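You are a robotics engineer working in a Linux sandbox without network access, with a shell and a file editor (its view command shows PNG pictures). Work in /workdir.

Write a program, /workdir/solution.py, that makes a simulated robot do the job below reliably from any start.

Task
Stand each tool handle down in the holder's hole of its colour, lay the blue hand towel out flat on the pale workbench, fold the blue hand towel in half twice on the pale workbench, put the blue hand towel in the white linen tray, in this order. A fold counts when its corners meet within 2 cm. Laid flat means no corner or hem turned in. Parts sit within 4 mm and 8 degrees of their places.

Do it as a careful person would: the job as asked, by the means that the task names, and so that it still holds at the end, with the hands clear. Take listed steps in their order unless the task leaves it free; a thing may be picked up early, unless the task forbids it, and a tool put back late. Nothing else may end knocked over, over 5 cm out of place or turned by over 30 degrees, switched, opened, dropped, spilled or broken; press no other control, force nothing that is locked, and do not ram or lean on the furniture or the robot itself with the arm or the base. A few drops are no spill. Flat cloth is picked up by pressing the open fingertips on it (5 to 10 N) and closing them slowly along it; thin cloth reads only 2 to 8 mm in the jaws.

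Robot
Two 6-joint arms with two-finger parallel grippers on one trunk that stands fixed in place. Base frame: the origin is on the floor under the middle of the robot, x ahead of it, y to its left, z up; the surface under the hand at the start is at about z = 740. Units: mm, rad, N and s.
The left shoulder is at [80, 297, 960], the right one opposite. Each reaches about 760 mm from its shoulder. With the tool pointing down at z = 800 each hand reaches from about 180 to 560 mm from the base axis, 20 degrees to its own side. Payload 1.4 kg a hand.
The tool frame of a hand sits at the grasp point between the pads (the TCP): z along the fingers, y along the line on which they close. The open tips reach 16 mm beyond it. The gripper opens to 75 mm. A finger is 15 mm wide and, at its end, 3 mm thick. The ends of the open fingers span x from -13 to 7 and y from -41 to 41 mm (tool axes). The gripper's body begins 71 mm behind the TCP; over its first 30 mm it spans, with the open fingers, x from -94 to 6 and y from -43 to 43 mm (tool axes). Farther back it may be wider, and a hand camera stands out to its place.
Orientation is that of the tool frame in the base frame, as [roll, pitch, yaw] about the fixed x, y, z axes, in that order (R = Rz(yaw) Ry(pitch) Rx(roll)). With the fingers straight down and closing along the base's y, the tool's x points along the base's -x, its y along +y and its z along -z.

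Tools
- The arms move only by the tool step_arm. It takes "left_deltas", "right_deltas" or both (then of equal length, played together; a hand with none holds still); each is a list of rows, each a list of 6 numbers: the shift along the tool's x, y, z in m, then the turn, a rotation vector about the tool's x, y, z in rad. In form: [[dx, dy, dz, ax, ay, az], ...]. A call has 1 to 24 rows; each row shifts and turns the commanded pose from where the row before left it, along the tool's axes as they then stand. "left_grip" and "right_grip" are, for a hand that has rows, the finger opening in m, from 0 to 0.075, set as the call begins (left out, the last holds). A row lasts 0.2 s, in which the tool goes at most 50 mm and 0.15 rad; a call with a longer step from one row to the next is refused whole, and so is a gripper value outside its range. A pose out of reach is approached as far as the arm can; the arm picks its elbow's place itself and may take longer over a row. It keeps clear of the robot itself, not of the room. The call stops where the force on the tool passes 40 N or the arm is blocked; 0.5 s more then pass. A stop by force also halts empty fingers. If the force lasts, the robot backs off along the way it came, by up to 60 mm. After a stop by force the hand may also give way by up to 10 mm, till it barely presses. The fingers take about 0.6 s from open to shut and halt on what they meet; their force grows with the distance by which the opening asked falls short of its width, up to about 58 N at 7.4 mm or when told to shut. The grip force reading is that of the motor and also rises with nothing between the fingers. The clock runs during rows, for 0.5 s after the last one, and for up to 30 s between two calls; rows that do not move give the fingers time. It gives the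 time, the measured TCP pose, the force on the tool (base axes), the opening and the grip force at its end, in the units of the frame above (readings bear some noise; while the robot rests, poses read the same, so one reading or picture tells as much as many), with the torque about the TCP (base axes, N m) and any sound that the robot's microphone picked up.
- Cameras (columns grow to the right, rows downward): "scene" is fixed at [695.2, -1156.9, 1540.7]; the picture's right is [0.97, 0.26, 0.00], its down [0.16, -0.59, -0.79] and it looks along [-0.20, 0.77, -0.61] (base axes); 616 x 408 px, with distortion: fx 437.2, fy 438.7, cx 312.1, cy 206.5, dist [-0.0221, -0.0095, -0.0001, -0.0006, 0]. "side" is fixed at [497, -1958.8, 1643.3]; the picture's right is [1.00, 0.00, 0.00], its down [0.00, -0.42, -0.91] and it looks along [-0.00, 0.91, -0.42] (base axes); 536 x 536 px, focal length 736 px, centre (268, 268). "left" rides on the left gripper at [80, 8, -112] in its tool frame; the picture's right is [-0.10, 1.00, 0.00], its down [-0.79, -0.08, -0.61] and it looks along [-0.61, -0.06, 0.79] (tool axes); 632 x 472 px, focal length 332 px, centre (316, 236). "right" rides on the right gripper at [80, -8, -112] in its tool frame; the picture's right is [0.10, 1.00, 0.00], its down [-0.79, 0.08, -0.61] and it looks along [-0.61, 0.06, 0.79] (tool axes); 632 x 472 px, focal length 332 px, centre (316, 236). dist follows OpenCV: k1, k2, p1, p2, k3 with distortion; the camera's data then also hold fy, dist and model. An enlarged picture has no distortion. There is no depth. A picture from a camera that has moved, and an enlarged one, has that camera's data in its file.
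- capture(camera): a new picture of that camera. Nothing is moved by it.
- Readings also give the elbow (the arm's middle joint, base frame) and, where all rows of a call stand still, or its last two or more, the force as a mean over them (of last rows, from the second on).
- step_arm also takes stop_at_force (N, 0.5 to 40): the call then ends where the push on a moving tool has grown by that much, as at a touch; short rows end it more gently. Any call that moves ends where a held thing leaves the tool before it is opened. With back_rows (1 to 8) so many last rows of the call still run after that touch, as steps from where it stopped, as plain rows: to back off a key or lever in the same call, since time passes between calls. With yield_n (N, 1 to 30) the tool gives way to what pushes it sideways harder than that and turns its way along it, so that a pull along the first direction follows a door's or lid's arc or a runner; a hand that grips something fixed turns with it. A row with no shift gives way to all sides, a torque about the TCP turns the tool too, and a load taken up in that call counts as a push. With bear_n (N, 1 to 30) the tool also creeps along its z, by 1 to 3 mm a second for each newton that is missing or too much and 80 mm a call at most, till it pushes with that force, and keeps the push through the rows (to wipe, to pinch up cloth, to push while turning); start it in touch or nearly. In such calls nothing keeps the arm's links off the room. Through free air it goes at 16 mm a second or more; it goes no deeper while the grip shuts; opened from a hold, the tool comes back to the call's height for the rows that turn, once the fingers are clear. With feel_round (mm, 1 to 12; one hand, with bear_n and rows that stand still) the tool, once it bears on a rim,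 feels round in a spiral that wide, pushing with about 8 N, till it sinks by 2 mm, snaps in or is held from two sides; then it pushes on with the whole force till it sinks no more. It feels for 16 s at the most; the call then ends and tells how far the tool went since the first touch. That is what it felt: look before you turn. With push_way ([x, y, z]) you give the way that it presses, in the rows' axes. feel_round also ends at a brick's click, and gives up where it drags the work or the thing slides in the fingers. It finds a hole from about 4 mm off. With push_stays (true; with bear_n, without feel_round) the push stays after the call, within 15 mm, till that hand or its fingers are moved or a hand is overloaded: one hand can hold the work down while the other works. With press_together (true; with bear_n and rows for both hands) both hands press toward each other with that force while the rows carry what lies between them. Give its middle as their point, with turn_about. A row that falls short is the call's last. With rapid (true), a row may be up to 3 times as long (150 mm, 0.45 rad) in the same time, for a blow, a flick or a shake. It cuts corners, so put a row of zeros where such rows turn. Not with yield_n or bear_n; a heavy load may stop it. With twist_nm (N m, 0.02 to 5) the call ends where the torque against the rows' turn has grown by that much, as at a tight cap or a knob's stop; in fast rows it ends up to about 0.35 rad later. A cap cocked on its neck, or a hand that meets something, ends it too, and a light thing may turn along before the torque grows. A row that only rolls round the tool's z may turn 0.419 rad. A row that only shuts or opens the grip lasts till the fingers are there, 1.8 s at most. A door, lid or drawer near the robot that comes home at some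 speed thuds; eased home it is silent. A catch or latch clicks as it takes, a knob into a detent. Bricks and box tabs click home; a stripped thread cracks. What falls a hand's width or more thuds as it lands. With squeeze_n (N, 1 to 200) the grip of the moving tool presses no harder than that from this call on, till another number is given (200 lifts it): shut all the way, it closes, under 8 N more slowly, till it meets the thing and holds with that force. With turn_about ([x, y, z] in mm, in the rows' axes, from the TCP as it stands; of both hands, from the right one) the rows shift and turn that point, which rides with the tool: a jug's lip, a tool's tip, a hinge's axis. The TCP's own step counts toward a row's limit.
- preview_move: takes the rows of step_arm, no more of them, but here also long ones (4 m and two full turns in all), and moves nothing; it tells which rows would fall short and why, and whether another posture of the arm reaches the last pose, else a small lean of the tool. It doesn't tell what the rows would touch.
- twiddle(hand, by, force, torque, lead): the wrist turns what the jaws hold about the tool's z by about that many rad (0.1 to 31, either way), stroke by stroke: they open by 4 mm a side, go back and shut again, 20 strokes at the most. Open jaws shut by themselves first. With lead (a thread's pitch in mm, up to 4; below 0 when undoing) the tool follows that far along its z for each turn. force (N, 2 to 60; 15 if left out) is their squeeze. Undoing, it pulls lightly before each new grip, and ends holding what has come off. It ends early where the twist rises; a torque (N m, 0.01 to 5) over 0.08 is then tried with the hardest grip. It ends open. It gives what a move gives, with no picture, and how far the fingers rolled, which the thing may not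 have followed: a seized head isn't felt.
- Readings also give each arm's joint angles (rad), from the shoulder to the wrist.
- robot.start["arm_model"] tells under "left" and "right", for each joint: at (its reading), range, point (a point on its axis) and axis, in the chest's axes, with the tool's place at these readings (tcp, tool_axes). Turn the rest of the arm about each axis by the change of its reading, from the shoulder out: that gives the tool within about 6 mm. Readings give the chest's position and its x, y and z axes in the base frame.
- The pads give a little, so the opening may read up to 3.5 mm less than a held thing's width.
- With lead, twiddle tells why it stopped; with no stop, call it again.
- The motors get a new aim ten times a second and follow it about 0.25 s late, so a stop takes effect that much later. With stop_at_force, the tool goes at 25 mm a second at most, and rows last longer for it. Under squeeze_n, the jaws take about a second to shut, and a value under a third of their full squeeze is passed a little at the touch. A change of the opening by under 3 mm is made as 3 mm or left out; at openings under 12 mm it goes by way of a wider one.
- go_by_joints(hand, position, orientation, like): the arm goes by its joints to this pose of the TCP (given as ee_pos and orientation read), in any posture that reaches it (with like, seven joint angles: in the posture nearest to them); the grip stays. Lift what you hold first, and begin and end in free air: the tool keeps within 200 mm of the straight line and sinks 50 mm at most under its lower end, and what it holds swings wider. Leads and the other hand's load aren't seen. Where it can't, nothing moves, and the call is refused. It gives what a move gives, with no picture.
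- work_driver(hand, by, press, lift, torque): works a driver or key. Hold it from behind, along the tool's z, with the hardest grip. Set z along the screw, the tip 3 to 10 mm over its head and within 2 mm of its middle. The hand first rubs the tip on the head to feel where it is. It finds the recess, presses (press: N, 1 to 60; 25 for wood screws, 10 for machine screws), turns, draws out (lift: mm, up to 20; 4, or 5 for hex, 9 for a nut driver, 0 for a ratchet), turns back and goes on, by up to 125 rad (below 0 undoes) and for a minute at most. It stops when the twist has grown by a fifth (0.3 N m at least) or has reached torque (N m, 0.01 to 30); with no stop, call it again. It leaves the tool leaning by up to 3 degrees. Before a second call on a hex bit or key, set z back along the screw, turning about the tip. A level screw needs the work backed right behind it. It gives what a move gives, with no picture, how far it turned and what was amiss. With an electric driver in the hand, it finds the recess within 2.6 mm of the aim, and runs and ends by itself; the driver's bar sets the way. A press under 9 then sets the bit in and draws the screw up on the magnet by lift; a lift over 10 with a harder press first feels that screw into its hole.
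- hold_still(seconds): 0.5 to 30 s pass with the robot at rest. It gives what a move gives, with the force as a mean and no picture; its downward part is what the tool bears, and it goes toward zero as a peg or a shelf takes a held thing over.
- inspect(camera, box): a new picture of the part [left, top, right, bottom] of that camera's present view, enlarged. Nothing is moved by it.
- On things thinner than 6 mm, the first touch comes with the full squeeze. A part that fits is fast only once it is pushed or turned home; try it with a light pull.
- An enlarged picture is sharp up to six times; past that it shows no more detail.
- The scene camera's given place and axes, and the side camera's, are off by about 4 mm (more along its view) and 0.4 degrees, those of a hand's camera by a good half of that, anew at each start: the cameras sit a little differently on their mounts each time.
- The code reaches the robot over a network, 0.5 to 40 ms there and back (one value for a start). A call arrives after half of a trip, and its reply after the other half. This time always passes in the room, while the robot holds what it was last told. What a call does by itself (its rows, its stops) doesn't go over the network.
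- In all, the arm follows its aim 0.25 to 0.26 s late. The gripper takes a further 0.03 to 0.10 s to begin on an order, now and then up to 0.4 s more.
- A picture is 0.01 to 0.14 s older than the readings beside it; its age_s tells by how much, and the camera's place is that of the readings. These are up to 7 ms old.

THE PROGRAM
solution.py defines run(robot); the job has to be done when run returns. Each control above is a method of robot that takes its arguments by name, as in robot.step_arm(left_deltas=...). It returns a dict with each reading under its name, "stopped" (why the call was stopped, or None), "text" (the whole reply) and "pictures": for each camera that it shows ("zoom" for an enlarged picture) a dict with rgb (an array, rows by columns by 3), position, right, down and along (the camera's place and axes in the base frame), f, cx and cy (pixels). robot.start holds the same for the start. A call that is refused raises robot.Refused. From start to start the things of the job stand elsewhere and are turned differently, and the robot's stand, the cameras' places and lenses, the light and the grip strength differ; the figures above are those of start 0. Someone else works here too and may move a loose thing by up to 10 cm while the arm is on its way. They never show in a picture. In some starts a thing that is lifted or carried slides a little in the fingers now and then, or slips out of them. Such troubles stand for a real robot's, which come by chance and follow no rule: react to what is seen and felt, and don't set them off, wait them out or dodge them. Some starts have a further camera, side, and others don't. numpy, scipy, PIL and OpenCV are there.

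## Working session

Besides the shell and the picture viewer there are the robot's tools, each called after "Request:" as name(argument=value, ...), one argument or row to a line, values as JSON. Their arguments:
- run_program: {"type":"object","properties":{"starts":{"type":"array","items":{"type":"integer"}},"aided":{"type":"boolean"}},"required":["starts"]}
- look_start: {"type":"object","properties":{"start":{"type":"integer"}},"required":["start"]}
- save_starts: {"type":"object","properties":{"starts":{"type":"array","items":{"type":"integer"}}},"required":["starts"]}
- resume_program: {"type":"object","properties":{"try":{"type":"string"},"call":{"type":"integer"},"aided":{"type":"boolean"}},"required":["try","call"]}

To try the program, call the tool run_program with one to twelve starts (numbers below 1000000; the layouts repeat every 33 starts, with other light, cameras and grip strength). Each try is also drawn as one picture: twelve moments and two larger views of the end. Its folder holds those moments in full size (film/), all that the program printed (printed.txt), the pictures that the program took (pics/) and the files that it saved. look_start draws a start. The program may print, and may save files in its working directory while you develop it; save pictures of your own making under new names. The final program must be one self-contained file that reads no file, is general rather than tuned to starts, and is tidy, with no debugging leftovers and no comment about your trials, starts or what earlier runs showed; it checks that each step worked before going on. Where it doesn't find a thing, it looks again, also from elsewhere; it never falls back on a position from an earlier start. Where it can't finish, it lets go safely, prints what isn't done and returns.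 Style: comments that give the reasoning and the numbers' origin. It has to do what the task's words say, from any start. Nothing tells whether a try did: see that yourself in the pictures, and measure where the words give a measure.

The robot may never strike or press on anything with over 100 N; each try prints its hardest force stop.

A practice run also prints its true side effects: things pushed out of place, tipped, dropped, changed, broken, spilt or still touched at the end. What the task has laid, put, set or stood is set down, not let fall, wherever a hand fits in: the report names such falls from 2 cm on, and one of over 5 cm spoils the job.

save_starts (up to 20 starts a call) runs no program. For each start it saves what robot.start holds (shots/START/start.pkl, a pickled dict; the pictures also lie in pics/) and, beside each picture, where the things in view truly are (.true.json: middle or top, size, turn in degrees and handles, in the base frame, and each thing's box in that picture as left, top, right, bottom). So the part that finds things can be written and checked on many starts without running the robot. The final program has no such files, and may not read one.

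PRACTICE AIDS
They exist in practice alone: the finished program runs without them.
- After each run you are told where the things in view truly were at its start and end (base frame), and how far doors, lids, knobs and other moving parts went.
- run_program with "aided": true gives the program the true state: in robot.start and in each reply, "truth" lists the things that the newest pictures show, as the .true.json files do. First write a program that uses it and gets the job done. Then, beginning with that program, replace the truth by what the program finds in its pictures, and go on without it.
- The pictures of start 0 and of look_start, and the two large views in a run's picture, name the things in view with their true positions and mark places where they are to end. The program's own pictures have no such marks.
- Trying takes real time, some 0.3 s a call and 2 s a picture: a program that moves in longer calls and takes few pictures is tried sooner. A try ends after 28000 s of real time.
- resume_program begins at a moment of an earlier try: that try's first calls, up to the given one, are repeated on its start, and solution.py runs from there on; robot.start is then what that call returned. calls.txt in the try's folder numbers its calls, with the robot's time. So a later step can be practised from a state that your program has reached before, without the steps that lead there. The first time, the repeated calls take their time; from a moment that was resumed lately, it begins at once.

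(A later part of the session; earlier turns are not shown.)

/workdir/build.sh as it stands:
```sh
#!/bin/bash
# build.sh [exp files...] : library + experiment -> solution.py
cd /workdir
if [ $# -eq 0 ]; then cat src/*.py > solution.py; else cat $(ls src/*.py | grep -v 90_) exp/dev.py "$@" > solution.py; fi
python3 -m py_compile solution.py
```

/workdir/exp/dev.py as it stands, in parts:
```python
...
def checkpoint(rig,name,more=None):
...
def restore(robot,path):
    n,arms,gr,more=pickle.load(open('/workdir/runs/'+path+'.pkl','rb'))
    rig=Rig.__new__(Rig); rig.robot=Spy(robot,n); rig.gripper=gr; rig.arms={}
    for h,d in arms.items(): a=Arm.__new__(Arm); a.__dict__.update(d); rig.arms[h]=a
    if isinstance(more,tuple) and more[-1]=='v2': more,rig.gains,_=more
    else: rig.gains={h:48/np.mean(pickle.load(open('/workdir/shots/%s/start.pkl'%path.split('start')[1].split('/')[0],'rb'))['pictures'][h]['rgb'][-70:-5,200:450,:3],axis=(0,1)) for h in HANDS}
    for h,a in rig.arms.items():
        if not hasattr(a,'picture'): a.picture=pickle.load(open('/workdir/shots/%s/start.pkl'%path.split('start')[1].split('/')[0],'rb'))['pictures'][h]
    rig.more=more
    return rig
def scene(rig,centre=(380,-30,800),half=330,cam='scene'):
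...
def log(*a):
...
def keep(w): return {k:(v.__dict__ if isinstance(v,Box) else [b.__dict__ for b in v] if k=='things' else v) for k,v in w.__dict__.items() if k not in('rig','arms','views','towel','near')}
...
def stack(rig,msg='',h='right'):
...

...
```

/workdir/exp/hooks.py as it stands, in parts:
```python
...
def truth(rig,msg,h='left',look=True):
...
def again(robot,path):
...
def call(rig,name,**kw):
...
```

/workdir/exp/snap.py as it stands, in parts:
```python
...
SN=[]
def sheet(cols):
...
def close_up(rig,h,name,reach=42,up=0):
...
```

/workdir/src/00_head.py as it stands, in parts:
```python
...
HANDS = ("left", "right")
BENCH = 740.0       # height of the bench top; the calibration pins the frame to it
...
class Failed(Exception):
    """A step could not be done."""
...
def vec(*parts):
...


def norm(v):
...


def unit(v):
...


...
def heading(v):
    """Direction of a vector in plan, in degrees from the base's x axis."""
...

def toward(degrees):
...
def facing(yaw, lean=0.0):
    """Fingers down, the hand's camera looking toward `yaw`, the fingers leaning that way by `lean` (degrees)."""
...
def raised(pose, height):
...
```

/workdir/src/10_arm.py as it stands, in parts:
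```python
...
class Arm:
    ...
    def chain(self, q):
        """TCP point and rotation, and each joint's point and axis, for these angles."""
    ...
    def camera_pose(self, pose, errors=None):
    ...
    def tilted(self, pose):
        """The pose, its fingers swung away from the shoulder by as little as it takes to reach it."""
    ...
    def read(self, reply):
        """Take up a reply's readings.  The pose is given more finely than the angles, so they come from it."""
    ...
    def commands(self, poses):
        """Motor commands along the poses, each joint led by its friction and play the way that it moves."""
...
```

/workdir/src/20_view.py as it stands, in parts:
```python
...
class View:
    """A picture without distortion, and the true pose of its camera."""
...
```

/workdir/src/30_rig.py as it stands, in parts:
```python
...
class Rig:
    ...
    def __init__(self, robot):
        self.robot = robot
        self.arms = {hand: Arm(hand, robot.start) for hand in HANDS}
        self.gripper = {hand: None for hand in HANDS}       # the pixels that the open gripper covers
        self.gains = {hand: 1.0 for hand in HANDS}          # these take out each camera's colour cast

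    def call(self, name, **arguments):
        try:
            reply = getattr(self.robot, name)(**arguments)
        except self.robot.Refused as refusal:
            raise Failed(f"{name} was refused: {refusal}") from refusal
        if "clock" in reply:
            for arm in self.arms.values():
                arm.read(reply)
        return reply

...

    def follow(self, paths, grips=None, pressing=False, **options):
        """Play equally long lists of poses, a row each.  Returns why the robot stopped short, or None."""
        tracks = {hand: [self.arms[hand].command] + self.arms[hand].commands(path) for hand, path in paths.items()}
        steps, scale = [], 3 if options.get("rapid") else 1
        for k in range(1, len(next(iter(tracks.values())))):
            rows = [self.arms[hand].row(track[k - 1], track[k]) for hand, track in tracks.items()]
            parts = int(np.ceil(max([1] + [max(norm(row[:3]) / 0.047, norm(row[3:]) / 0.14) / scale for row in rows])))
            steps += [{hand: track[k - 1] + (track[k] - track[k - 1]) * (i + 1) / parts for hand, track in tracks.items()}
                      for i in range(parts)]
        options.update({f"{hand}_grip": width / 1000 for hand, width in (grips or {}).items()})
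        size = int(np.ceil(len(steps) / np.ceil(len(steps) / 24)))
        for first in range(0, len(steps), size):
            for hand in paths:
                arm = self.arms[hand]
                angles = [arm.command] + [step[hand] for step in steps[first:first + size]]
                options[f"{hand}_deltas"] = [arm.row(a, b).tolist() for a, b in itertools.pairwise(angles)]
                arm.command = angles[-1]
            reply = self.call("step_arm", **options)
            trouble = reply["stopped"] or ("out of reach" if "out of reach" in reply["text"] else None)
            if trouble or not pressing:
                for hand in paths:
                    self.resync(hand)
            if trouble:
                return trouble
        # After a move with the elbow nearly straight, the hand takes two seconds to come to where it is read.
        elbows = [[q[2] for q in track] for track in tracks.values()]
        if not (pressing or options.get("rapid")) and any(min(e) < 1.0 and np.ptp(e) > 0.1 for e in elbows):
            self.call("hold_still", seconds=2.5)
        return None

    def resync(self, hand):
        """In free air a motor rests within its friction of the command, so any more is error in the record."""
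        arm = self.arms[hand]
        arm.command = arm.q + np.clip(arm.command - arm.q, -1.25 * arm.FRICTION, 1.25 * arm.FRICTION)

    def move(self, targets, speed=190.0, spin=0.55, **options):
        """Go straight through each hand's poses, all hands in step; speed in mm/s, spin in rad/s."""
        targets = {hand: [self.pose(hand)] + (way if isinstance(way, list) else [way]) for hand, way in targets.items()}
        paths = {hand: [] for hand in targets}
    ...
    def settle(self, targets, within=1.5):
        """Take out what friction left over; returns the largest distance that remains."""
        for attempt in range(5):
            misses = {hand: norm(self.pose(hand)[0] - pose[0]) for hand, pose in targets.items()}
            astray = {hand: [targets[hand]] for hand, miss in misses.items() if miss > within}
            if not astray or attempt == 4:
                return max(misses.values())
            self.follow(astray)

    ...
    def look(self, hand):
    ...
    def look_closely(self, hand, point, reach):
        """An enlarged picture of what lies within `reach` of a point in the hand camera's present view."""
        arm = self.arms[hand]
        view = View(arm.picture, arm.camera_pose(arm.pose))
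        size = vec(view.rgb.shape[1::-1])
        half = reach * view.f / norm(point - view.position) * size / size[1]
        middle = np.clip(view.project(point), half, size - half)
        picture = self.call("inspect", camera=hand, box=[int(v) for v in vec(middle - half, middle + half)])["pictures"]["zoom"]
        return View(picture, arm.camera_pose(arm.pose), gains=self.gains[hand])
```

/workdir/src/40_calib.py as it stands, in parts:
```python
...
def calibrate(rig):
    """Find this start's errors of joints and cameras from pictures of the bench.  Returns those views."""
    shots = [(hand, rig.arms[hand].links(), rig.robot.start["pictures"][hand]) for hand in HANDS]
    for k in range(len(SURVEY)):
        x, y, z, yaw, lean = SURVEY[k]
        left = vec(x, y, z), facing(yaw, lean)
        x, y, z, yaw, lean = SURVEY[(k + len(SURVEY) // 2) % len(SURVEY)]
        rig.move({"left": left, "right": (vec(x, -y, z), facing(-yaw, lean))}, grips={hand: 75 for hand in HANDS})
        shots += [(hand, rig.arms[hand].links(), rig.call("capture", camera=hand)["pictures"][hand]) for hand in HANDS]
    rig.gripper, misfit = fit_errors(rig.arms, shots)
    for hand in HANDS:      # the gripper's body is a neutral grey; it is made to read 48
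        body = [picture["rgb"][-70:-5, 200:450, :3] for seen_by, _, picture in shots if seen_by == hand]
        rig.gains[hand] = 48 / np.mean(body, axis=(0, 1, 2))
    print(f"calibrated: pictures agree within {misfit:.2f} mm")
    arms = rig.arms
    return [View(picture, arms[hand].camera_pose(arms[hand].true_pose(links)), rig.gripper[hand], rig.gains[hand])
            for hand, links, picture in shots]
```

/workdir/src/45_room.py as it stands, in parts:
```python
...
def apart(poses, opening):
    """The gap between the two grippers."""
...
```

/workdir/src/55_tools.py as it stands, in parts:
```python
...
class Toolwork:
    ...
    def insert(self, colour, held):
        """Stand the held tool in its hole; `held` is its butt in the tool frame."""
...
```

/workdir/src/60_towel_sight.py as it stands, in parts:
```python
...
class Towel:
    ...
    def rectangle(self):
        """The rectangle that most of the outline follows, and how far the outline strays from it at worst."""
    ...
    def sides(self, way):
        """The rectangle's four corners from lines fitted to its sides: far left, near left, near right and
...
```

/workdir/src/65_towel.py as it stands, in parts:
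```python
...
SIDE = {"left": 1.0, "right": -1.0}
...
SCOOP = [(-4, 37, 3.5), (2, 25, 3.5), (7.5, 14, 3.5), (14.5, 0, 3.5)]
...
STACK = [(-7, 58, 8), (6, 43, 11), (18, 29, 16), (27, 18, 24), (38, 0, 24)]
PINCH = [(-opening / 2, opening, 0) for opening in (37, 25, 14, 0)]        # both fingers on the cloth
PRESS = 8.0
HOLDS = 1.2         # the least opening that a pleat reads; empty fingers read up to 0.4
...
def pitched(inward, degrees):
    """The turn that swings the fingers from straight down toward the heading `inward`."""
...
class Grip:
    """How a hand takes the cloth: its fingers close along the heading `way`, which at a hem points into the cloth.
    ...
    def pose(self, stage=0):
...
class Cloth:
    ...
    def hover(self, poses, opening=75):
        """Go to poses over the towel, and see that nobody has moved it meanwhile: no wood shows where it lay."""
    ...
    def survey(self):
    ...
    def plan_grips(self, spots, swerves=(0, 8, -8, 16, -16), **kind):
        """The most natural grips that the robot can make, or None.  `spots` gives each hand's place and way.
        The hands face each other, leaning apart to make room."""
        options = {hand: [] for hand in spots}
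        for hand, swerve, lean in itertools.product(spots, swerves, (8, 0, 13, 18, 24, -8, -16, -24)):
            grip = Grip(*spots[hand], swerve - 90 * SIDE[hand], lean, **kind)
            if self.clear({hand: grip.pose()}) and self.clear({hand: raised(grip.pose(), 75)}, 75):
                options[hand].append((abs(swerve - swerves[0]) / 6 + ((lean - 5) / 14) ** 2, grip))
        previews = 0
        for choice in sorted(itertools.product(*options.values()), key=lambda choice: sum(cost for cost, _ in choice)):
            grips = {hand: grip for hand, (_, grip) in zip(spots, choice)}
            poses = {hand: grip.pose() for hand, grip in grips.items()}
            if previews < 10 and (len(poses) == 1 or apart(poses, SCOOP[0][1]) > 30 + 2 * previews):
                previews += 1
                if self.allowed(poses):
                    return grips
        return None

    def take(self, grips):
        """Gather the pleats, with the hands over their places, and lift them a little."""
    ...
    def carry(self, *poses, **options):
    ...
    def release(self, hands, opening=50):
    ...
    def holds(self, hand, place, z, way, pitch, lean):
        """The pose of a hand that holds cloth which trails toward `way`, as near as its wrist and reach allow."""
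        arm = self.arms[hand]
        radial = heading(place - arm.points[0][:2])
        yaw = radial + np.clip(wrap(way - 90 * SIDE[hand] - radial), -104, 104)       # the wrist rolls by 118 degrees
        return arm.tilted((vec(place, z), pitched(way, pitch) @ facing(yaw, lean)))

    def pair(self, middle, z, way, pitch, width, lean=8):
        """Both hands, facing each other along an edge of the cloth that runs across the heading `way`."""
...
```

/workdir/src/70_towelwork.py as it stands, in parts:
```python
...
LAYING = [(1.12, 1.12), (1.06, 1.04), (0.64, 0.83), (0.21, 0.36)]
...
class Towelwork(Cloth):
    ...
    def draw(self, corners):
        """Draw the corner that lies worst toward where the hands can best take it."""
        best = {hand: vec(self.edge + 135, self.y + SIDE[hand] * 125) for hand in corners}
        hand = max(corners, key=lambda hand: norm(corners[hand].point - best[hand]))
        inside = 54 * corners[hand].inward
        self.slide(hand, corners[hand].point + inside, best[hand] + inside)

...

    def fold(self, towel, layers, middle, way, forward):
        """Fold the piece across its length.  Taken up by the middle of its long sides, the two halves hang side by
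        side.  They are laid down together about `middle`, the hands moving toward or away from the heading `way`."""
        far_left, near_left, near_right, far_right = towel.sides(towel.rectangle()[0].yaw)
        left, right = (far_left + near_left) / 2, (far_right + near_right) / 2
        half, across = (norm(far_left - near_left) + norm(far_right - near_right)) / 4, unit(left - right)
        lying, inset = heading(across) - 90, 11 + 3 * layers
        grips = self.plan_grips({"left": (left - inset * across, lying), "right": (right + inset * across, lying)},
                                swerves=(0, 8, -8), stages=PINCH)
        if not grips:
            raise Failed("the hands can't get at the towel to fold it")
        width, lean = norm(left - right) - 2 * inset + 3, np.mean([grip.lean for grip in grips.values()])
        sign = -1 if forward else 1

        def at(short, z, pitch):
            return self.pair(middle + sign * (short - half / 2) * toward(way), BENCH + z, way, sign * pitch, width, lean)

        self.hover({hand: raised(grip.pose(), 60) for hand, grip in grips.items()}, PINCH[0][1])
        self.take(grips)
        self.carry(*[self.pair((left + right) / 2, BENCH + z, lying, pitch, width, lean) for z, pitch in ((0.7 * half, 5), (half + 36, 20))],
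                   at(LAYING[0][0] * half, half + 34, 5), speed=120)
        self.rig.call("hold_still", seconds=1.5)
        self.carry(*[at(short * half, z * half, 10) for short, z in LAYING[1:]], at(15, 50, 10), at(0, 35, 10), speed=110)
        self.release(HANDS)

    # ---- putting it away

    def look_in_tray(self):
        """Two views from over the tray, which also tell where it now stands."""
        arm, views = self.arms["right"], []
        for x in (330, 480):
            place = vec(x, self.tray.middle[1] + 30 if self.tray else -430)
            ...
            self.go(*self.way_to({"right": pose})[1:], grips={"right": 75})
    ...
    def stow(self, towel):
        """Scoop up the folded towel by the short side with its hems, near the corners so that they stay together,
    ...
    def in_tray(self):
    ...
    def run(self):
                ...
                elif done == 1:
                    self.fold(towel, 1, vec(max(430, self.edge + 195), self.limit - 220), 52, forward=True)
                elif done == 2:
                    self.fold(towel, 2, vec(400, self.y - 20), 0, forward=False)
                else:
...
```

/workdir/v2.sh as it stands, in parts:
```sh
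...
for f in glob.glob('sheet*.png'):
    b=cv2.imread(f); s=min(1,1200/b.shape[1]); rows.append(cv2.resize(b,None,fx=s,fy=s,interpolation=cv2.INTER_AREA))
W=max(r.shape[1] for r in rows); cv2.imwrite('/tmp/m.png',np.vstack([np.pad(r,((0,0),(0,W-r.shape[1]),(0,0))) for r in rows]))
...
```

```bash
cd /workdir; ./v2.sh | grep -v take.\\[
```

```text
TRIAL 0 17 (37, 25, 14, 0) 16
  held [2.2]
   190 taken [[270, 8, 745], [504, -146, 741], [487, -153, 742], [273, -5, 741]] open 0.49 top 760.0 pairs 14 18 spread 280
TRIAL 95 17 (55, 42, 28, 14, 0) 8
  held [4.2]
   205 taken [[267, 8, 745], [473, -142, 741], [444, -147, 750], [265, -3, 741]] open 0.47 top 775.0 pairs 12 31 spread 255
TRIAL -90 17 (55, 42, 28, 14, 0) 16
  held [3.2]
   222 taken [[271, -11, 749], [484, -155, 741], [458, -167, 744], [274, -16, 747]] open 0.48 top 769.0 pairs 6 29 spread 257
TRIAL 60 110 (37, 25, 14, 0) 8
  held [1.9]
   235 taken [[258, -4, 744], [485, -154, 741], [469, -165, 745], [264, -20, 741]] open 0.47 top 764.0 pairs 17 20 spread 272
TRIAL -50 110 (55, 42, 28, 14, 0) 16
  held [3.2]
   254 taken [[266, 5, 743], [480, -150, 741], [462, -161, 745], [273, -4, 742]] open 0.44 top 770.0 pairs 11 21 spread 264
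```

View /tmp/m.png

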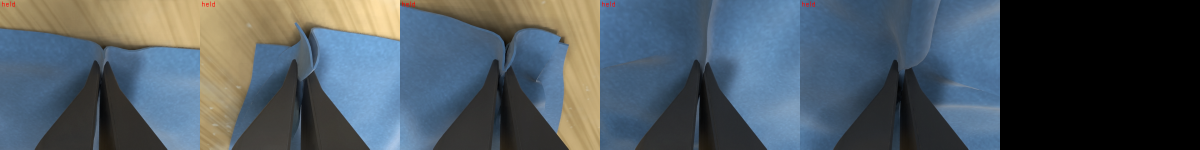

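```bash
cd /workdir && for n in 330 332; do grep preview runs/094_start$n/log.txt | cut -c1-150 | awk '{$2="";print}' | sed 's/short by.*//' | sort | uniq -c; done; sed -n 55,63p runs/094_start332/calls.txt | cut -c1-250; sed -n 172,181p runs/094_start335/calls.txt | cut -c1-200; ls runs/094_start332
```

```text
55 77.7 s step_arm
56 77.7 s capture
57 77.8 s capture
58 78.6 s step_arm
59 79.5 s step_arm
60 80.3 s step_arm
61 81.3 s step_arm
62 81.3 s inspect
63 81.4 s inspect
172 221.0 s inspect
173 224.4 s step_arm
174 227.4 s hold_still
175 229.4 s hold_still
176 232.7 s step_arm
177 235.7 s hold_still
178 237.4 s step_arm
179 238.2 s step_arm
180 239.5 s step_arm
181 240.8 s step_arm
calls.txt
chart_01.png
chart_02.png
chart_03.png
chart_04.png
chart_05.png
chart_06.png
chart_07.png
chart_08.png
cp_01.pkl
cp_02.pkl
cp_03.pkl
cp_04.pkl
cp_05.pkl
cp_06.pkl
cp_07.pkl
cp_08.pkl
cp_cal.pkl
film
film.png
log.txt
pics
printed.txt
sheet.png
solution.py
views_01.pkl
views_02.pkl
views_03.pkl
views_04.pkl
views_05.pkl
views_06.pkl
views_07.pkl
views_08.pkl
views_cal.pkl
```

```bash
cd /workdir && python3 - <<'E'
p='src/30_rig.py'; s=open(p).read()
a=s.index("    def follow(self"); b=s.index("    def resync(self")
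s=s[:a]+'''    def follow(self, paths, grips=None, pressing=False, **options):
        """Play equally long lists of poses, a row each.  Returns why the robot stopped short, or None."""
        arms = [self.arms[hand] for hand in paths]
        ahead = list(np.stack([arm.commands(paths[arm.hand]) for arm in arms], axis=1))
        elbows = np.array([[arm.q for arm in arms]] + ahead)[..., 2]
        scale = 3 if options.get("rapid") else 1
        options.update({f"{hand}_grip": width / 1000 for hand, width in (grips or {}).items()})
        while ahead:
            rows = []
            while ahead and len(rows) < 24:
                row = np.array([arm.row(arm.command, angles) for arm, angles in zip(arms, ahead[0])])
                if np.any(np.linalg.norm(row.reshape(-1, 2, 3), axis=2) > scale * vec(0.049, 0.147)):
                    ahead.insert(0, (ahead[0] + [arm.command for arm in arms]) / 2)
                    continue
                rows.append(row)
                for arm, angles in zip(arms, ahead.pop(0)):
                    arm.command = angles
            try:
                reply = self.call("step_arm", **{f"{hand}_deltas": [row[k].tolist() for row in rows] for k, hand in enumerate(paths)}, **options)
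            except Failed as refusal:
                reply = {"stopped": str(refusal), "text": ""}
            astray = max(norm(arm.chain(arm.command)[0] - arm.chain(arm.q)[0]) for arm in arms)
            trouble = reply["stopped"] or ("out of reach" if "out of reach" in reply["text"] and astray > 25 else None)
            if trouble or not pressing:
                for hand in paths:
                    self.resync(hand)
            if trouble:
                return trouble
        # After a move with the elbow nearly straight, the hand takes two seconds to come to where it is read.
        if np.any((elbows.min(axis=0) < 1.0) & (np.ptp(elbows, axis=0) > 0.1)):
            self.calm_at = self.clock + 2.5
        return None

    def calm(self):
        if self.calm_at > self.clock + 0.5:
            self.call("hold_still", seconds=self.calm_at - self.clock)

'''+s[b:]
s=s.replace('''        self.gains = {hand: 1.0 for hand in HANDS}          # these take out each camera's colour cast
''','''        self.gains = {hand: 1.0 for hand in HANDS}          # these take out each camera's colour cast
        self.clock = self.calm_at = 0.0
''').replace('''        if "clock" in reply:
''','''        if "clock" in reply:
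            self.clock = reply["clock"]
''').replace('''        for attempt in range(5):
            misses''','''        self.calm()
        for attempt in range(5):
            misses''').replace('''        arm = self.arms[hand]
        picture = self.call("capture"''','''        arm = self.arms[hand]
        self.calm()
        picture = self.call("capture"''').replace('''        view = View(arm.picture, arm.camera_pose(arm.pose))
''','''        self.calm()
        view = View(arm.picture, arm.camera_pose(arm.pose))
''')
open(p,'w').write(s)
p='src/40_calib.py'; s=open(p).read()
s=s.replace('''grips={hand: 75 for hand in HANDS})
        shots +=''','''grips={hand: 75 for hand in HANDS})
        rig.calm()
        shots +=''')
open(p,'w').write(s)
p='exp/dev.py'; s=open(p).read()
s=s.replace("    rig.more=more\n","    rig.more=more; rig.clock=rig.calm_at=0\n")
open(p,'w').write(s)

p='src/65_towel.py'; s=open(p).read()
s=s.replace('''PINCH = [(-opening / 2, opening, 0) for opening in (37, 25, 14, 0)]        # both fingers on the cloth
''','''# In a pinch both fingers are on the cloth.  A second layer buckles with the first only over the wider span.
PINCH, WIDE_PINCH = ([(-opening / 2, opening, 0) for opening in openings] for openings in ((37, 25, 14, 0), (58, 44, 29, 14, 0)))
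''')
s=s.replace('''apart(poses, SCOOP[0][1]) > 30 + 2 * previews''','''apart(poses, 50) > 30 + 2 * previews''')
open(p,'w').write(s)

p='src/70_towelwork.py'; s=open(p).read()
a=s.index("    def fold(self"); b=s.index("    # ---- putting it away")
s=s[:a]+'''    def fold(self, towel, stages, middle, way, forward):
        """Fold the piece across its length.  Taken up by the middle of its long sides, the two halves hang side by
        side.  They are laid down together about `middle`, the hands moving toward or away from the heading `way`."""
        far_left, near_left, near_right, far_right = towel.sides(towel.rectangle()[0].yaw)
        left, right = (far_left + near_left) / 2, (far_right + near_right) / 2
        half, across = (norm(far_left - near_left) + norm(far_right - near_right)) / 4, unit(left - right)
        lying, sign, inset = heading(across) - 90, -1 if forward else 1, 14 if stages is PINCH else 17
        # The half that comes to lie on top goes round the inside of the bend and gains 9 mm, so it is given less.
        centre, width = (left + right) / 2 + 4.5 * sign * toward(lying), norm(left - right) - 2 * inset
        grips = self.plan_grips({hand: (centre + SIDE[hand] * width / 2 * across, lying) for hand in HANDS}, swerves=(0,), stages=stages)
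        if not grips:
            raise Failed("the hands can't get at the towel to fold it")
        lean = 8 if width > 240 else 14

        def at(short, z, pitch):
            return self.pair(middle + sign * (short + 15 - half / 2) * toward(way), BENCH + z, way, sign * pitch, width + 3, lean)

        self.hover({hand: raised(grip.pose(), 60) for hand, grip in grips.items()}, stages[0][1])
        self.take(grips)
        self.carry(*[self.pair(centre, BENCH + z, lying, pitch, width + 3, lean) for z, pitch in ((0.7 * half, 5), (half + 36, 20))],
                   at(LAYING[0][0] * half, half + 34, 5), speed=120)
        self.rig.call("hold_still", seconds=2)
        self.carry(*[at(short * half, z * half, 10) for short, z in LAYING[1:]], at(15, 50, 10), at(0, 35, 10), speed=110)
        self.release(HANDS)

'''+s[b:]
s=s.replace("self.fold(towel, 1, vec(max(430, self.edge + 195), self.limit - 220), 52, forward=True)","self.fold(towel, PINCH, vec(max(430, self.edge + 200), min(self.limit - 195, 20)), 56, forward=True)")
s=s.replace("self.fold(towel, 2, vec(400, self.y - 20), 0, forward=False)","self.fold(towel, WIDE_PINCH, vec(390, self.y - 20), 0, forward=False)")
s=s.replace("vec(self.edge + 135, self.y + SIDE[hand] * 125)","vec(self.edge + 145, self.y + SIDE[hand] * 105)")
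open(p,'w').write(s)
E
cat > exp/t52.py <<'E'
def main(robot):
    rig,w=again(robot,'094_start337/cp_06')
    w.fold(w.towel, WIDE_PINCH, vec(390, w.y - 20), 0, forward=False); w.survey(); w.stow(w.towel); log(w.in_tray())
E
./build.sh exp/snap.py exp/hooks.py exp/t52.py
```

```text
(no output)
```

Request:
resume_program(
  try="094_start337",
  call=175,
  aided=true,
)

```text
start 337: the program ran to its end; ended at 302 s after 64 calls; force stops 0; side effects: none; picture: runs/096_start337/film.png
truly, at the start (base frame, mm): clay tool holder middle [512.0, 340.0, 771.0], turned -90.0 degrees; red round brush middle [252.0, 345.0, 767.0], turned 135.0 degrees; blue flat brush middle [297.0, 346.0, 767.0], turned 135.0 degrees; green loop tool middle [342.0, 343.0, 767.0], turned 134.0 degrees; yellow ball tool middle [387.0, 345.0, 767.0], turned 139.0 degrees; black paddle tool middle [432.0, 344.0, 767.0], turned 137.0 degrees; blue hand towel middle [371.0, -58.0, 757.0], its own corners [[438.0, -35.0, 741.0], [466.0, -121.0, 789.0], [339.0, -173.0, 741.0], [176.0, 19.0, 734.0]], 35% lying open; pale workbench top [532.0, -50.0, 740.0], turned -90.0 degrees; kit tray top [376.0, -347.0, 744.0], turned -90.0 degrees; tool rest middle [342.0, 374.0, 757.0], turned -90.0 degrees; tool board middle [387.0, 340.0, 744.0], turned -90.0 degrees; white linen tray middle [376.0, -347.0, 755.0], turned -90.0 degrees
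truly, at the end (base frame, mm): clay tool holder middle [512.0, 340.0, 771.0], turned -90.0 degrees; red round brush middle [252.0, 345.0, 767.0], turned 135.0 degrees; blue flat brush middle [297.0, 346.0, 767.0], turned 135.0 degrees; green loop tool middle [342.0, 343.0, 767.0], turned 134.0 degrees; yellow ball tool middle [387.0, 345.0, 767.0], turned 139.0 degrees; black paddle tool middle [432.0, 344.0, 767.0], turned 137.0 degrees; blue hand towel middle [360.0, -336.0, 750.0], its own corners [[254.0, -411.0, 745.0], [246.0, -389.0, 751.0], [240.0, -381.0, 745.0], [244.0, -386.0, 751.0]], 27% lying open; pale workbench top [532.0, -50.0, 740.0], turned -90.0 degrees; kit tray top [376.0, -347.0, 744.0], turned -90.0 degrees; tool rest middle [342.0, 374.0, 757.0], turned -90.0 degrees; tool board middle [387.0, 340.0, 744.0], turned -90.0 degrees; white linen tray middle [376.0, -347.0, 755.0], turned -90.0 degrees; teal t-shirt middle [744.0, -462.0, 772.0], its own corners (two of the hem, then the upper outer ends) [[792.0, -421.0, 741.0], [728.0, -462.0, 741.0], [633.0, -445.0, 747.0], [713.0, -394.0, 753.0]], the middle of its top edge [625.0, -443.0, 744.0], 19% lying open
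```

```bash
cd /workdir; sed -i 's/s=min(1,1200\/b.shape\[1\])/s=min(1,1800\/b.shape[1])/' v2.sh; ./v2.sh
```

```text
  take [(array([506., 103.]), -34, -90.0, 8), (array([395., -61.]), -34, 90.0, 13)]
  held [2.9, 3.5]
   194 taken [[271, 12, 745], [482, -131, 741], [474, -141, 741], [273, -1, 741]] open 0.43 top 779.0 pairs 14 13 spread 255
   01 209 open 0.27 top 773.0 rect [384.1  24.8] -87 [237.6 153.4] stray 16 area 35982.0 edges [32, 13, 13, 30]
   209     [[477, -72, 741], [449, -86, 746], [446, -98, 743], [451, -86, 744]] open 0.27 top 773.0 pairs 30 13 spread 41
CHECKPOINT 01 call 209 clock 252.4
  tray [ 373.8 -345.4] -1
   214 tray [[477, -72, 741], [449, -86, 746], [446, -98, 743], [451, -86, 744]] open 0.27 top 773.0 pairs 30 13 spread 41
  take [(array([419., -93.]), 94, 270.0, 8)]
  held [3.8]
   228 taken [[446, -61, 750], [428, -55, 763], [427, -56, 758], [425, -60, 750]] open 0.26 top 775.0 pairs 21 5 spread 23
  tray [ 373.8 -345.4] -1
   239 tray [[254, -411, 745], [246, -389, 751], [240, -381, 745], [244, -386, 751]] open 0.27 top 774.0 pairs 28 12 spread 33
True
```

View /tmp/m.png

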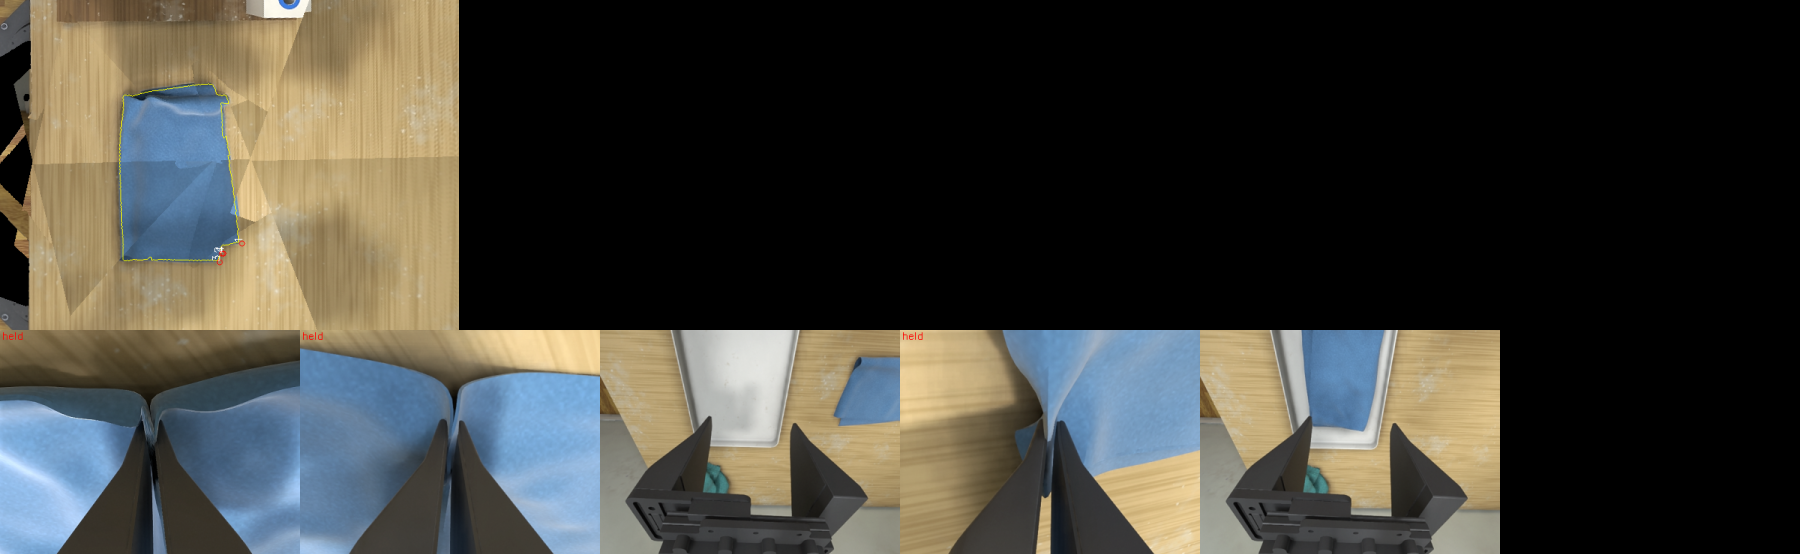

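```bash
cd /workdir && cat > exp/t53.py <<'E'
def pinned(first,ops,pitches): return [(first+ops[0]-o,o,p) for o,p in zip(ops,pitches)]
def fold2(w,towel,stages,middle,way,forward,shift=0):
    rig=w.rig
    far_left, near_left, near_right, far_right = towel.sides(towel.rectangle()[0].yaw)
    left, right = (far_left + near_left) / 2, (far_right + near_right) / 2
    half, across = (norm(far_left - near_left) + norm(far_right - near_right)) / 4, unit(left - right)
    lying, sign = heading(across) - 90, -1 if forward else 1
    centre, span = (left + right) / 2 + shift * sign * toward(lying), norm(left - right)
    grips = w.plan_grips({hand: (centre + SIDE[hand] * span / 2 * across, lying-90*SIDE[hand]) for hand in HANDS}, swerves=(180,), stages=stages)
    width=span-2*stages[-1][0]+4
    def pair(c,z,way,pitch): return {h:w.arms[h].tilted((vec(c+SIDE[h]*width/2*toward(way+90),BENCH+z),pitched(way-90*SIDE[h],stages[-1][2])@facing(way,pitch))) for h in HANDS}
    def at(short,z,pitch): return pair(middle + sign * (short + 15 - half / 2) * toward(way), z, way, sign * pitch)
    w.hover({hand: raised(grip.pose(), 60) for hand, grip in grips.items()}, stages[0][1])
    w.take(grips)
    w.carry(pair(centre,0.7*half,lying,5),pair(centre,half+45,lying,10),at(LAYING[0][0] * half, half + 42, 0), speed=120)
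    rig.call("hold_still", seconds=2); scene(rig,(430,w.y,850),220); truth(rig,'hanging',look=False)
    w.carry(*[at(short * half, z * half+8, 10) for short, z in LAYING[1:]], at(15, 55, 10), at(0, 40, 10), speed=110)
    [close_up(rig,h,'down',70) for h in HANDS]; sheet(6); truth(rig,'down',look=False)
    w.release(HANDS,40)
def main(robot):
    rig,w=again(robot,'094_start337/cp_06')
    fold2(w,w.towel,pinned(-4,(40,29,18,0),(6,8.5,13,13)),vec(390, w.y - 20),0,False); w.survey()
E
./build.sh exp/snap.py exp/hooks.py exp/t53.py
```

```text
(no output)
```

Request:
resume_program(
  try="094_start337",
  call=175,
  aided=true,
)

```text
start 337: the program ran to its end; ended at 257 s after 40 calls; force stops 0; side effects: none; picture: runs/097_start337/film.png
truly, at the start (base frame, mm): clay tool holder middle [512.0, 340.0, 771.0], turned -90.0 degrees; red round brush middle [252.0, 345.0, 767.0], turned 135.0 degrees; blue flat brush middle [297.0, 346.0, 767.0], turned 135.0 degrees; green loop tool middle [342.0, 343.0, 767.0], turned 134.0 degrees; yellow ball tool middle [387.0, 345.0, 767.0], turned 139.0 degrees; black paddle tool middle [432.0, 344.0, 767.0], turned 137.0 degrees; blue hand towel middle [371.0, -58.0, 757.0], its own corners [[438.0, -35.0, 741.0], [466.0, -121.0, 789.0], [339.0, -173.0, 741.0], [176.0, 19.0, 734.0]], 35% lying open; pale workbench top [532.0, -50.0, 740.0], turned -90.0 degrees; kit tray top [376.0, -347.0, 744.0], turned -90.0 degrees; tool rest middle [342.0, 374.0, 757.0], turned -90.0 degrees; tool board middle [387.0, 340.0, 744.0], turned -90.0 degrees; white linen tray middle [376.0, -347.0, 755.0], turned -90.0 degrees
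truly, at the end (base frame, mm): clay tool holder middle [512.0, 340.0, 771.0], turned -90.0 degrees; red round brush middle [252.0, 345.0, 767.0], turned 135.0 degrees; blue flat brush middle [297.0, 346.0, 767.0], turned 135.0 degrees; green loop tool middle [342.0, 343.0, 767.0], turned 134.0 degrees; yellow ball tool middle [387.0, 345.0, 767.0], turned 139.0 degrees; black paddle tool middle [432.0, 344.0, 767.0], turned 137.0 degrees; blue hand towel middle [393.0, 44.0, 753.0], its own corners [[321.0, 82.0, 741.0], [535.0, -14.0, 741.0], [475.0, -92.0, 741.0], [390.0, -89.0, 741.0]], 32% lying open; pale workbench top [532.0, -50.0, 740.0], turned -90.0 degrees; kit tray top [376.0, -347.0, 744.0], turned -90.0 degrees; tool board middle [387.0, 340.0, 744.0], turned -90.0 degrees; tool rest middle [342.0, 374.0, 757.0], turned -90.0 degrees; white linen tray middle [376.0, -347.0, 755.0], turned -90.0 degrees
```

```bash
cd /workdir; ./v2.sh
```

```text
  take [(array([512., 119.]), -124, 90.0, 8), (array([382., -72.]), 56, 270.0, 8)]
  held [1.9, 2.2]
   195 taken [[265, 13, 742], [504, -141, 741], [496, -153, 741], [262, 0, 741]] open 0.43 top 773.0 pairs 13 14 spread 284
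   199 hanging [[331, 82, 744], [578, -42, 741], [543, -87, 805], [478, -77, 799]] open 0.27 top 923.0 pairs 223 86 spread 278
   203 down [[321, 82, 741], [535, -13, 741], [474, -93, 741], [390, -87, 747]] open 0.31 top 787.0 pairs 183 101 spread 234
   01 215 open 0.32 top 786.0 rect [397.1  36.3] 85 [239.9 175.8] stray 50 area 41661.0 edges [235, 98, 85, 184]
   215     [[321, 82, 741], [535, -14, 741], [475, -92, 741], [390, -89, 741]] open 0.32 top 786.0 pairs 184 98 spread 235
CHECKPOINT 01 call 215 clock 256.6
```

View /tmp/m.png

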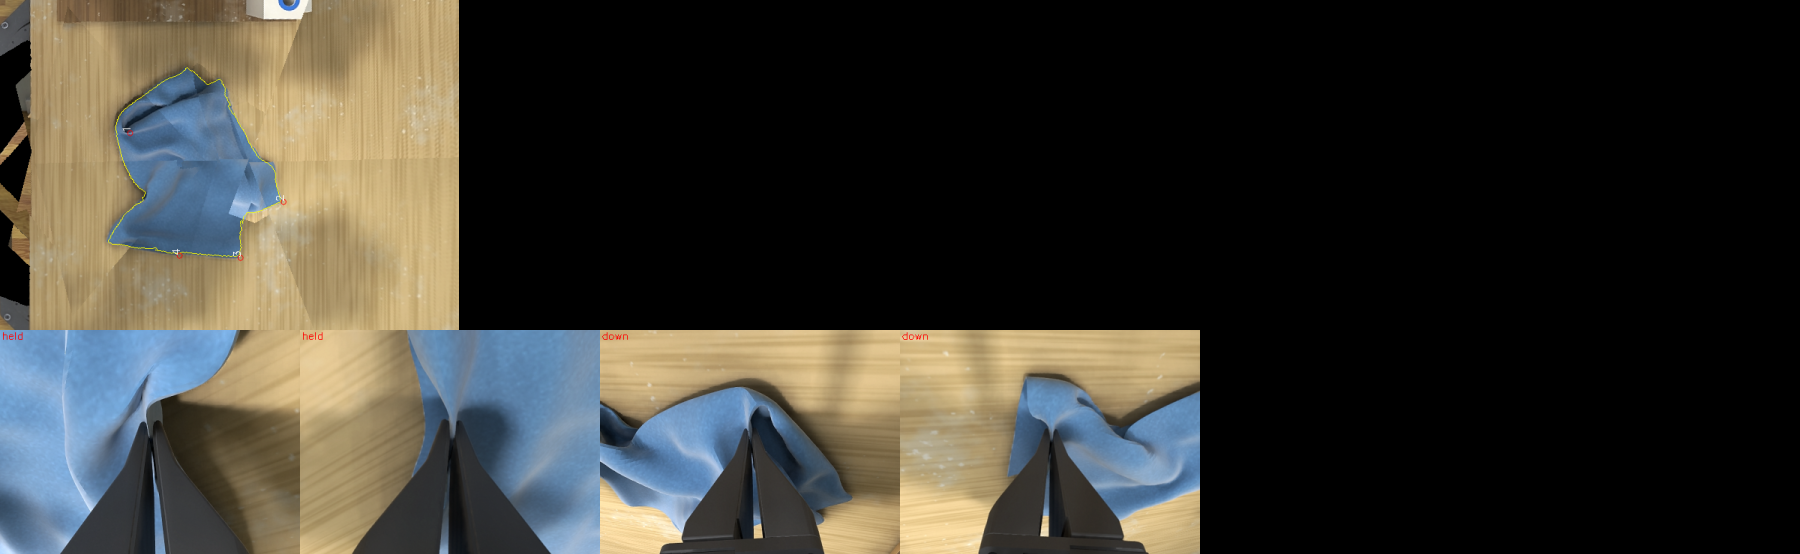

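```bash
cd /workdir && cat > exp/t54.py <<'E'
def pinch(ops): return [(-o/2,o,0) for o in ops]
def fold3(w,towel,stages,insets,middle,way,forward,shift=0,leans=(16,4)):
    rig=w.rig
    far_left, near_left, near_right, far_right = towel.sides(towel.rectangle()[0].yaw)
    left, right = (far_left + near_left) / 2, (far_right + near_right) / 2
    half, across = (norm(far_left - near_left) + norm(far_right - near_right)) / 4, unit(left - right)
    lying, sign = heading(across) - 90, -1 if forward else 1
    left=left-insets[0]*across; right=right+insets[1]*across
    centre, width = (left + right) / 2 + shift * sign * toward(lying), norm(left - right)
    grips={h:Grip(centre+SIDE[h]*width/2*across,lying,-90*SIDE[h],l,stages) for h,l in zip(HANDS,leans)}
    log('apart',apart({h:g.pose() for h,g in grips.items()},50))
    def at(short, z, pitch): return w.pair(middle + sign * (short + 15 - half / 2) * toward(way), BENCH + z, way, sign * pitch, width + 3, 14)
    w.hover({hand: raised(grip.pose(), 60) for hand, grip in grips.items()}, stages[0][1]); checkpoint(rig,'hover',keep(w))
    w.take(grips)
    w.carry(*[w.pair(centre, BENCH + z, lying, pitch, width + 3, 14) for z, pitch in ((0.7 * half, 5), (half + 36, 20))], at(LAYING[0][0] * half, half + 34, 5), speed=120)
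    rig.call("hold_still", seconds=1.5); [close_up(rig,h,'hang',100,-70) for h in HANDS]; truth(rig,'hanging',look=False)
    w.carry(*[at(short * half, z * half, 10) for short, z in LAYING[1:]], at(15, 50, 10), at(0, 35, 10), speed=110)
    truth(rig,'down'); sheet(6)
    w.release(HANDS); truth(rig,'released'); SN.append(cv2.resize(rig.look('right').rgb,(400,299),interpolation=cv2.INTER_AREA)); sheet(6)
def main(robot):
    rig,w=again(robot,'094_start337/cp_06')
    fold3(w,w.towel,pinch((48,36,24,13,0)),(17,24),vec(390, w.y - 20),0,False,0,(20,4))
E
./build.sh exp/snap.py exp/hooks.py exp/t54.py
```

```text
(no output)
```

Request:
resume_program(
  try="094_start337",
  call=175,
  aided=true,
)

```text
start 337: the program ran to its end; ended at 251 s after 29 calls; force stops 0; side effects: none; picture: runs/098_start337/film.png
truly, at the start (base frame, mm): clay tool holder middle [512.0, 340.0, 771.0], turned -90.0 degrees; red round brush middle [252.0, 345.0, 767.0], turned 135.0 degrees; blue flat brush middle [297.0, 346.0, 767.0], turned 135.0 degrees; green loop tool middle [342.0, 343.0, 767.0], turned 134.0 degrees; yellow ball tool middle [387.0, 345.0, 767.0], turned 139.0 degrees; black paddle tool middle [432.0, 344.0, 767.0], turned 137.0 degrees; blue hand towel middle [371.0, -58.0, 757.0], its own corners [[438.0, -35.0, 741.0], [466.0, -121.0, 789.0], [339.0, -173.0, 741.0], [176.0, 19.0, 734.0]], 35% lying open; pale workbench top [532.0, -50.0, 740.0], turned -90.0 degrees; kit tray top [376.0, -347.0, 744.0], turned -90.0 degrees; tool rest middle [342.0, 374.0, 757.0], turned -90.0 degrees; tool board middle [387.0, 340.0, 744.0], turned -90.0 degrees; white linen tray middle [376.0, -347.0, 755.0], turned -90.0 degrees
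truly, at the end (base frame, mm): clay tool holder middle [512.0, 340.0, 771.0], turned -90.0 degrees; red round brush middle [252.0, 345.0, 767.0], turned 135.0 degrees; blue flat brush middle [297.0, 346.0, 767.0], turned 135.0 degrees; green loop tool middle [342.0, 343.0, 767.0], turned 134.0 degrees; yellow ball tool middle [387.0, 345.0, 767.0], turned 139.0 degrees; black paddle tool middle [432.0, 344.0, 767.0], turned 137.0 degrees; blue hand towel middle [383.0, 14.0, 747.0], its own corners [[441.0, -86.0, 741.0], [459.0, -101.0, 753.0], [451.0, -109.0, 743.0], [437.0, -92.0, 743.0]], 27% lying open; pale workbench top [532.0, -50.0, 740.0], turned -90.0 degrees; kit tray top [376.0, -347.0, 744.0], turned -90.0 degrees; tool board middle [387.0, 340.0, 744.0], turned -90.0 degrees; tool rest middle [342.0, 374.0, 757.0], turned -90.0 degrees; white linen tray middle [376.0, -347.0, 755.0], turned -90.0 degrees
```

```bash
cd /workdir; ./v2.sh
```

```text
apart 35.156806384623216
CHECKPOINT hover call 179 clock 218.6
  take [(array([502., 105.]), -34, -90.0, 20), (array([396., -53.]), -34, 90.0, 4)]
  held [2.2, 3.5]
   193 taken [[272, -2, 744], [490, -142, 741], [469, -146, 741], [275, -10, 741]] open 0.45 top 768.0 pairs 9 21 spread 259
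   197 hanging [[454, -91, 773], [482, -93, 769], [512, -111, 785], [456, -94, 776]] open 0.12 top 917.0 pairs 5 38 spread 63
   200 down [[441, -86, 741], [457, -102, 751], [449, -111, 743], [437, -92, 742]] open 0.26 top 771.0 pairs 7 14 spread 26
   203 released [[441, -86, 741], [459, -101, 753], [451, -109, 743], [437, -92, 743]] open 0.27 top 771.0 pairs 7 15 spread 26
```

View /tmp/m.png

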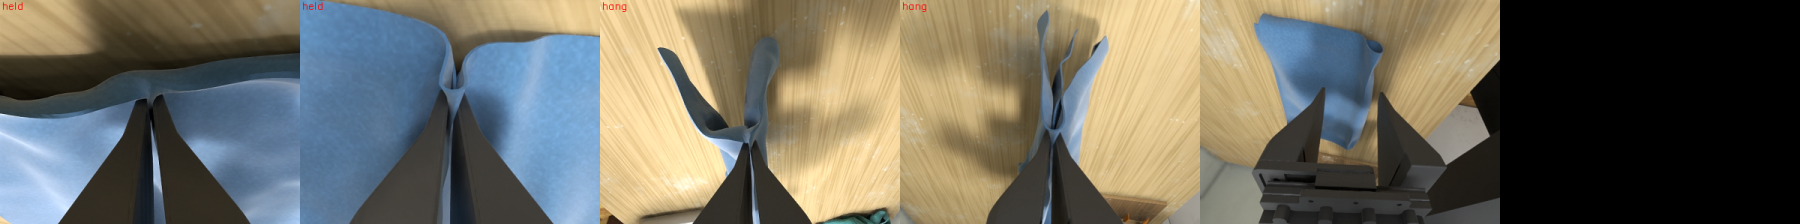

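```bash
cd /workdir && cat exp/fold0.py | head -70; for d in runs/07* runs/08*; do if grep -q -i "pairs\|spread" $d/log.txt 2>/dev/null; then echo $d $(grep -h -i "pairs\|spread" $d/log.txt | tail -2 | cut -c1-170); fi; done | head -30
```

```text
def pinch_try(self, poses, spans, force=7, ok=(1.4,10),lift=50):
    todo=dict(poses); rig=self.rig
    self.go(lifted(poses, 50), grips=dict.fromkeys(poses, spans[0]))
    for span in spans:
        self.go(lifted(todo, 12), speed=90, grips=dict.fromkeys(todo, span))
        rig.settle(lifted(todo, 12), 2.0)
        self.go(lifted(todo, 2), speed=50)
        rig.still(todo, 5, bear_n=force)
        for k,share in enumerate((0.67,0.35,0)):
            rig.still(todo, 3, grips=dict.fromkeys(todo, share * span), bear_n=force)
        log('  span',span,[(h,rig.pose(h)[0]-poses[h][0],self.arms[h].opening) for h in todo]); [rig.look(h) for h in todo]
        good={h:p for h,p in todo.items() if ok[0]<self.arms[h].opening<ok[1]}
        todo={h:p for h,p in todo.items() if h not in good}
        if not todo: break
        for share in (0.35,0.67,1): rig.still(todo, 3, grips=dict.fromkeys(todo, share * span), bear_n=force)
        rig.move(lifted(todo,35),speed=90)
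    for _ in range(2):
        if not rig.move(lifted(poses, lift), speed=90):
            break
    return [hand for hand in poses if self.arms[hand].opening > 1.4]
def look_corners(w,name):
    T=w.survey(); save_chart(w,name); c=np.array(w.rig.robot.truth['blue hand towel']['own_corners']); log(c.tolist())
    checkpoint(w.rig,name,keep(w)); return T
def do_fold(w,ends,half,landings,spans):
    t=time.time(); pinch,path=w.plan_fold(ends,half,landings); log('planned',time.time()-t,[[(p[h][0].round().tolist(),round(heading(-p[h][1][:,0])),round(np.degrees(np.arccos(-p[h][1][2,2])))) for h in HANDS] for p in (pinch,path[1],path[-1])])
    held=pinch_try(w,pinch,spans); log(held,[a.opening for a in w.arms.values()]); assert len(held)==2
    w.go(*path[:2],speed=130); w.rig.still(HANDS,5); corners(w.rig,'hang'); scene(w.rig,path[1]['right'][0]-60*UP,200); log([a.opening for a in w.arms.values()])
    w.go(*path[2:],speed=110); corners(w.rig,'down'); scene(w.rig,path[-1]['right'][0],200); w.release(HANDS,spans[0])
runs/085_start333 182 [[470, 62, 742], [445, 101, 741], [533, -11, 753], [405, 35, 741]] spread 143 top 787.0
runs/087_start333 112 taken [[673, 150, 741], [688, -141, 741], [249, -162, 741], [243, 135, 741]] open 0.93 top 767.0 pairs 430 440 spread 526
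runs/088_start333 149 taken [[280, -47, 741], [494, -193, 741], [491, -196, 741], [277, -50, 741]] open 0.45 top 777.0 pairs 4 4 spread 260 166 [[454, -154, 742], [456, -152, 743], [457, -154, 744], [438, -158, 745]] open 0.26 top 766.0 pairs 17 2 spread 19
runs/089_start333 111 pressing [[698, 142, 741], [705, -147, 741], [232, -165, 741], [222, 131, 741]] open 1.0 top 745.0 pairs 476 473 spread 558 116 pressed [[698, 142, 741], [705, -147, 741], [234, -165, 741], [223, 131, 741]] open 1.0 top 746.0 pairs 475 471 spread 556
```

```bash
cd /workdir && cat > exp/t54.py <<'E'
def pinch(ops): return [(-o/2,o,0) for o in ops]
def fold3(w,towel,stages,insets,middle,way,forward,shift=0,leans=(16,4),extra=3,path=None):
    rig=w.rig; leans=dict(zip(HANDS,leans))
    far_left, near_left, near_right, far_right = towel.sides(towel.rectangle()[0].yaw)
    left, right = (far_left + near_left) / 2, (far_right + near_right) / 2
    half, across = (norm(far_left - near_left) + norm(far_right - near_right)) / 4, unit(left - right)
    lying, sign = heading(across) - 90, -1 if forward else 1
    left=left-insets[0]*across; right=right+insets[1]*across
    centre, width = (left + right) / 2 + shift * sign * toward(lying), norm(left - right)
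    grips={h:Grip(centre+SIDE[h]*width/2*across,lying,-90*SIDE[h],leans[h],stages) for h in HANDS}
    held=norm(grips['left'].pose()[0]-grips['right'].pose()[0])
    log('apart',apart({h:g.pose() for h,g in grips.items()},50),'held',held)
    def pair(c,z,way,pitch): return {h:w.holds(h,c+SIDE[h]*(held+extra)/2*toward(way+90),BENCH+z,way,pitch,leans[h]) for h in HANDS}
    def at(short, z, pitch): return pair(middle + sign * (short + 15 - half / 2) * toward(way), z, way, sign * pitch)
    def st(m): log('   ',m,[(rig.pose(h)[0].round(),round(np.degrees(np.arcsin(-rig.pose(h)[1][1,2]*SIDE[h])))) for h in HANDS],round(norm(rig.pose('left')[0]-rig.pose('right')[0])))
    w.hover({hand: raised(grip.pose(), 60) for hand, grip in grips.items()}, stages[0][1])
    w.take(grips); st('taken')
    w.carry(*[pair(centre, z, lying, pitch) for z, pitch in ((0.7 * half, 5), (half + 36, 20))], at(LAYING[0][0] * half, half + 34, 5), speed=120)
    rig.call("hold_still", seconds=1.5); [close_up(rig,h,'hang',100,-70) for h in HANDS]; truth(rig,'hanging',look=False); st('hang')
    w.carry(*[at(*p) for p in path] if path else [at(short * half, z * half, 10) for short, z in LAYING[1:]]+[at(15, 50, 10), at(0, 35, 10)], speed=110); st('down')
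    w.release(HANDS); truth(rig,'released'); SN.append(cv2.resize(rig.look('right').rgb,(400,299),interpolation=cv2.INTER_AREA)); sheet(6)
E
cat > exp/t55.py <<'E'
def main(robot):
    rig,w=again(robot,'094_start337/cp_06')
    fold3(w,w.towel,pinch((56,42,28,14,0)),(16,23),vec(390, w.y - 20),0,False,4.5,(10,8))
E
./build.sh exp/snap.py exp/hooks.py exp/t54.py exp/t55.py
```

```text
(no output)
```

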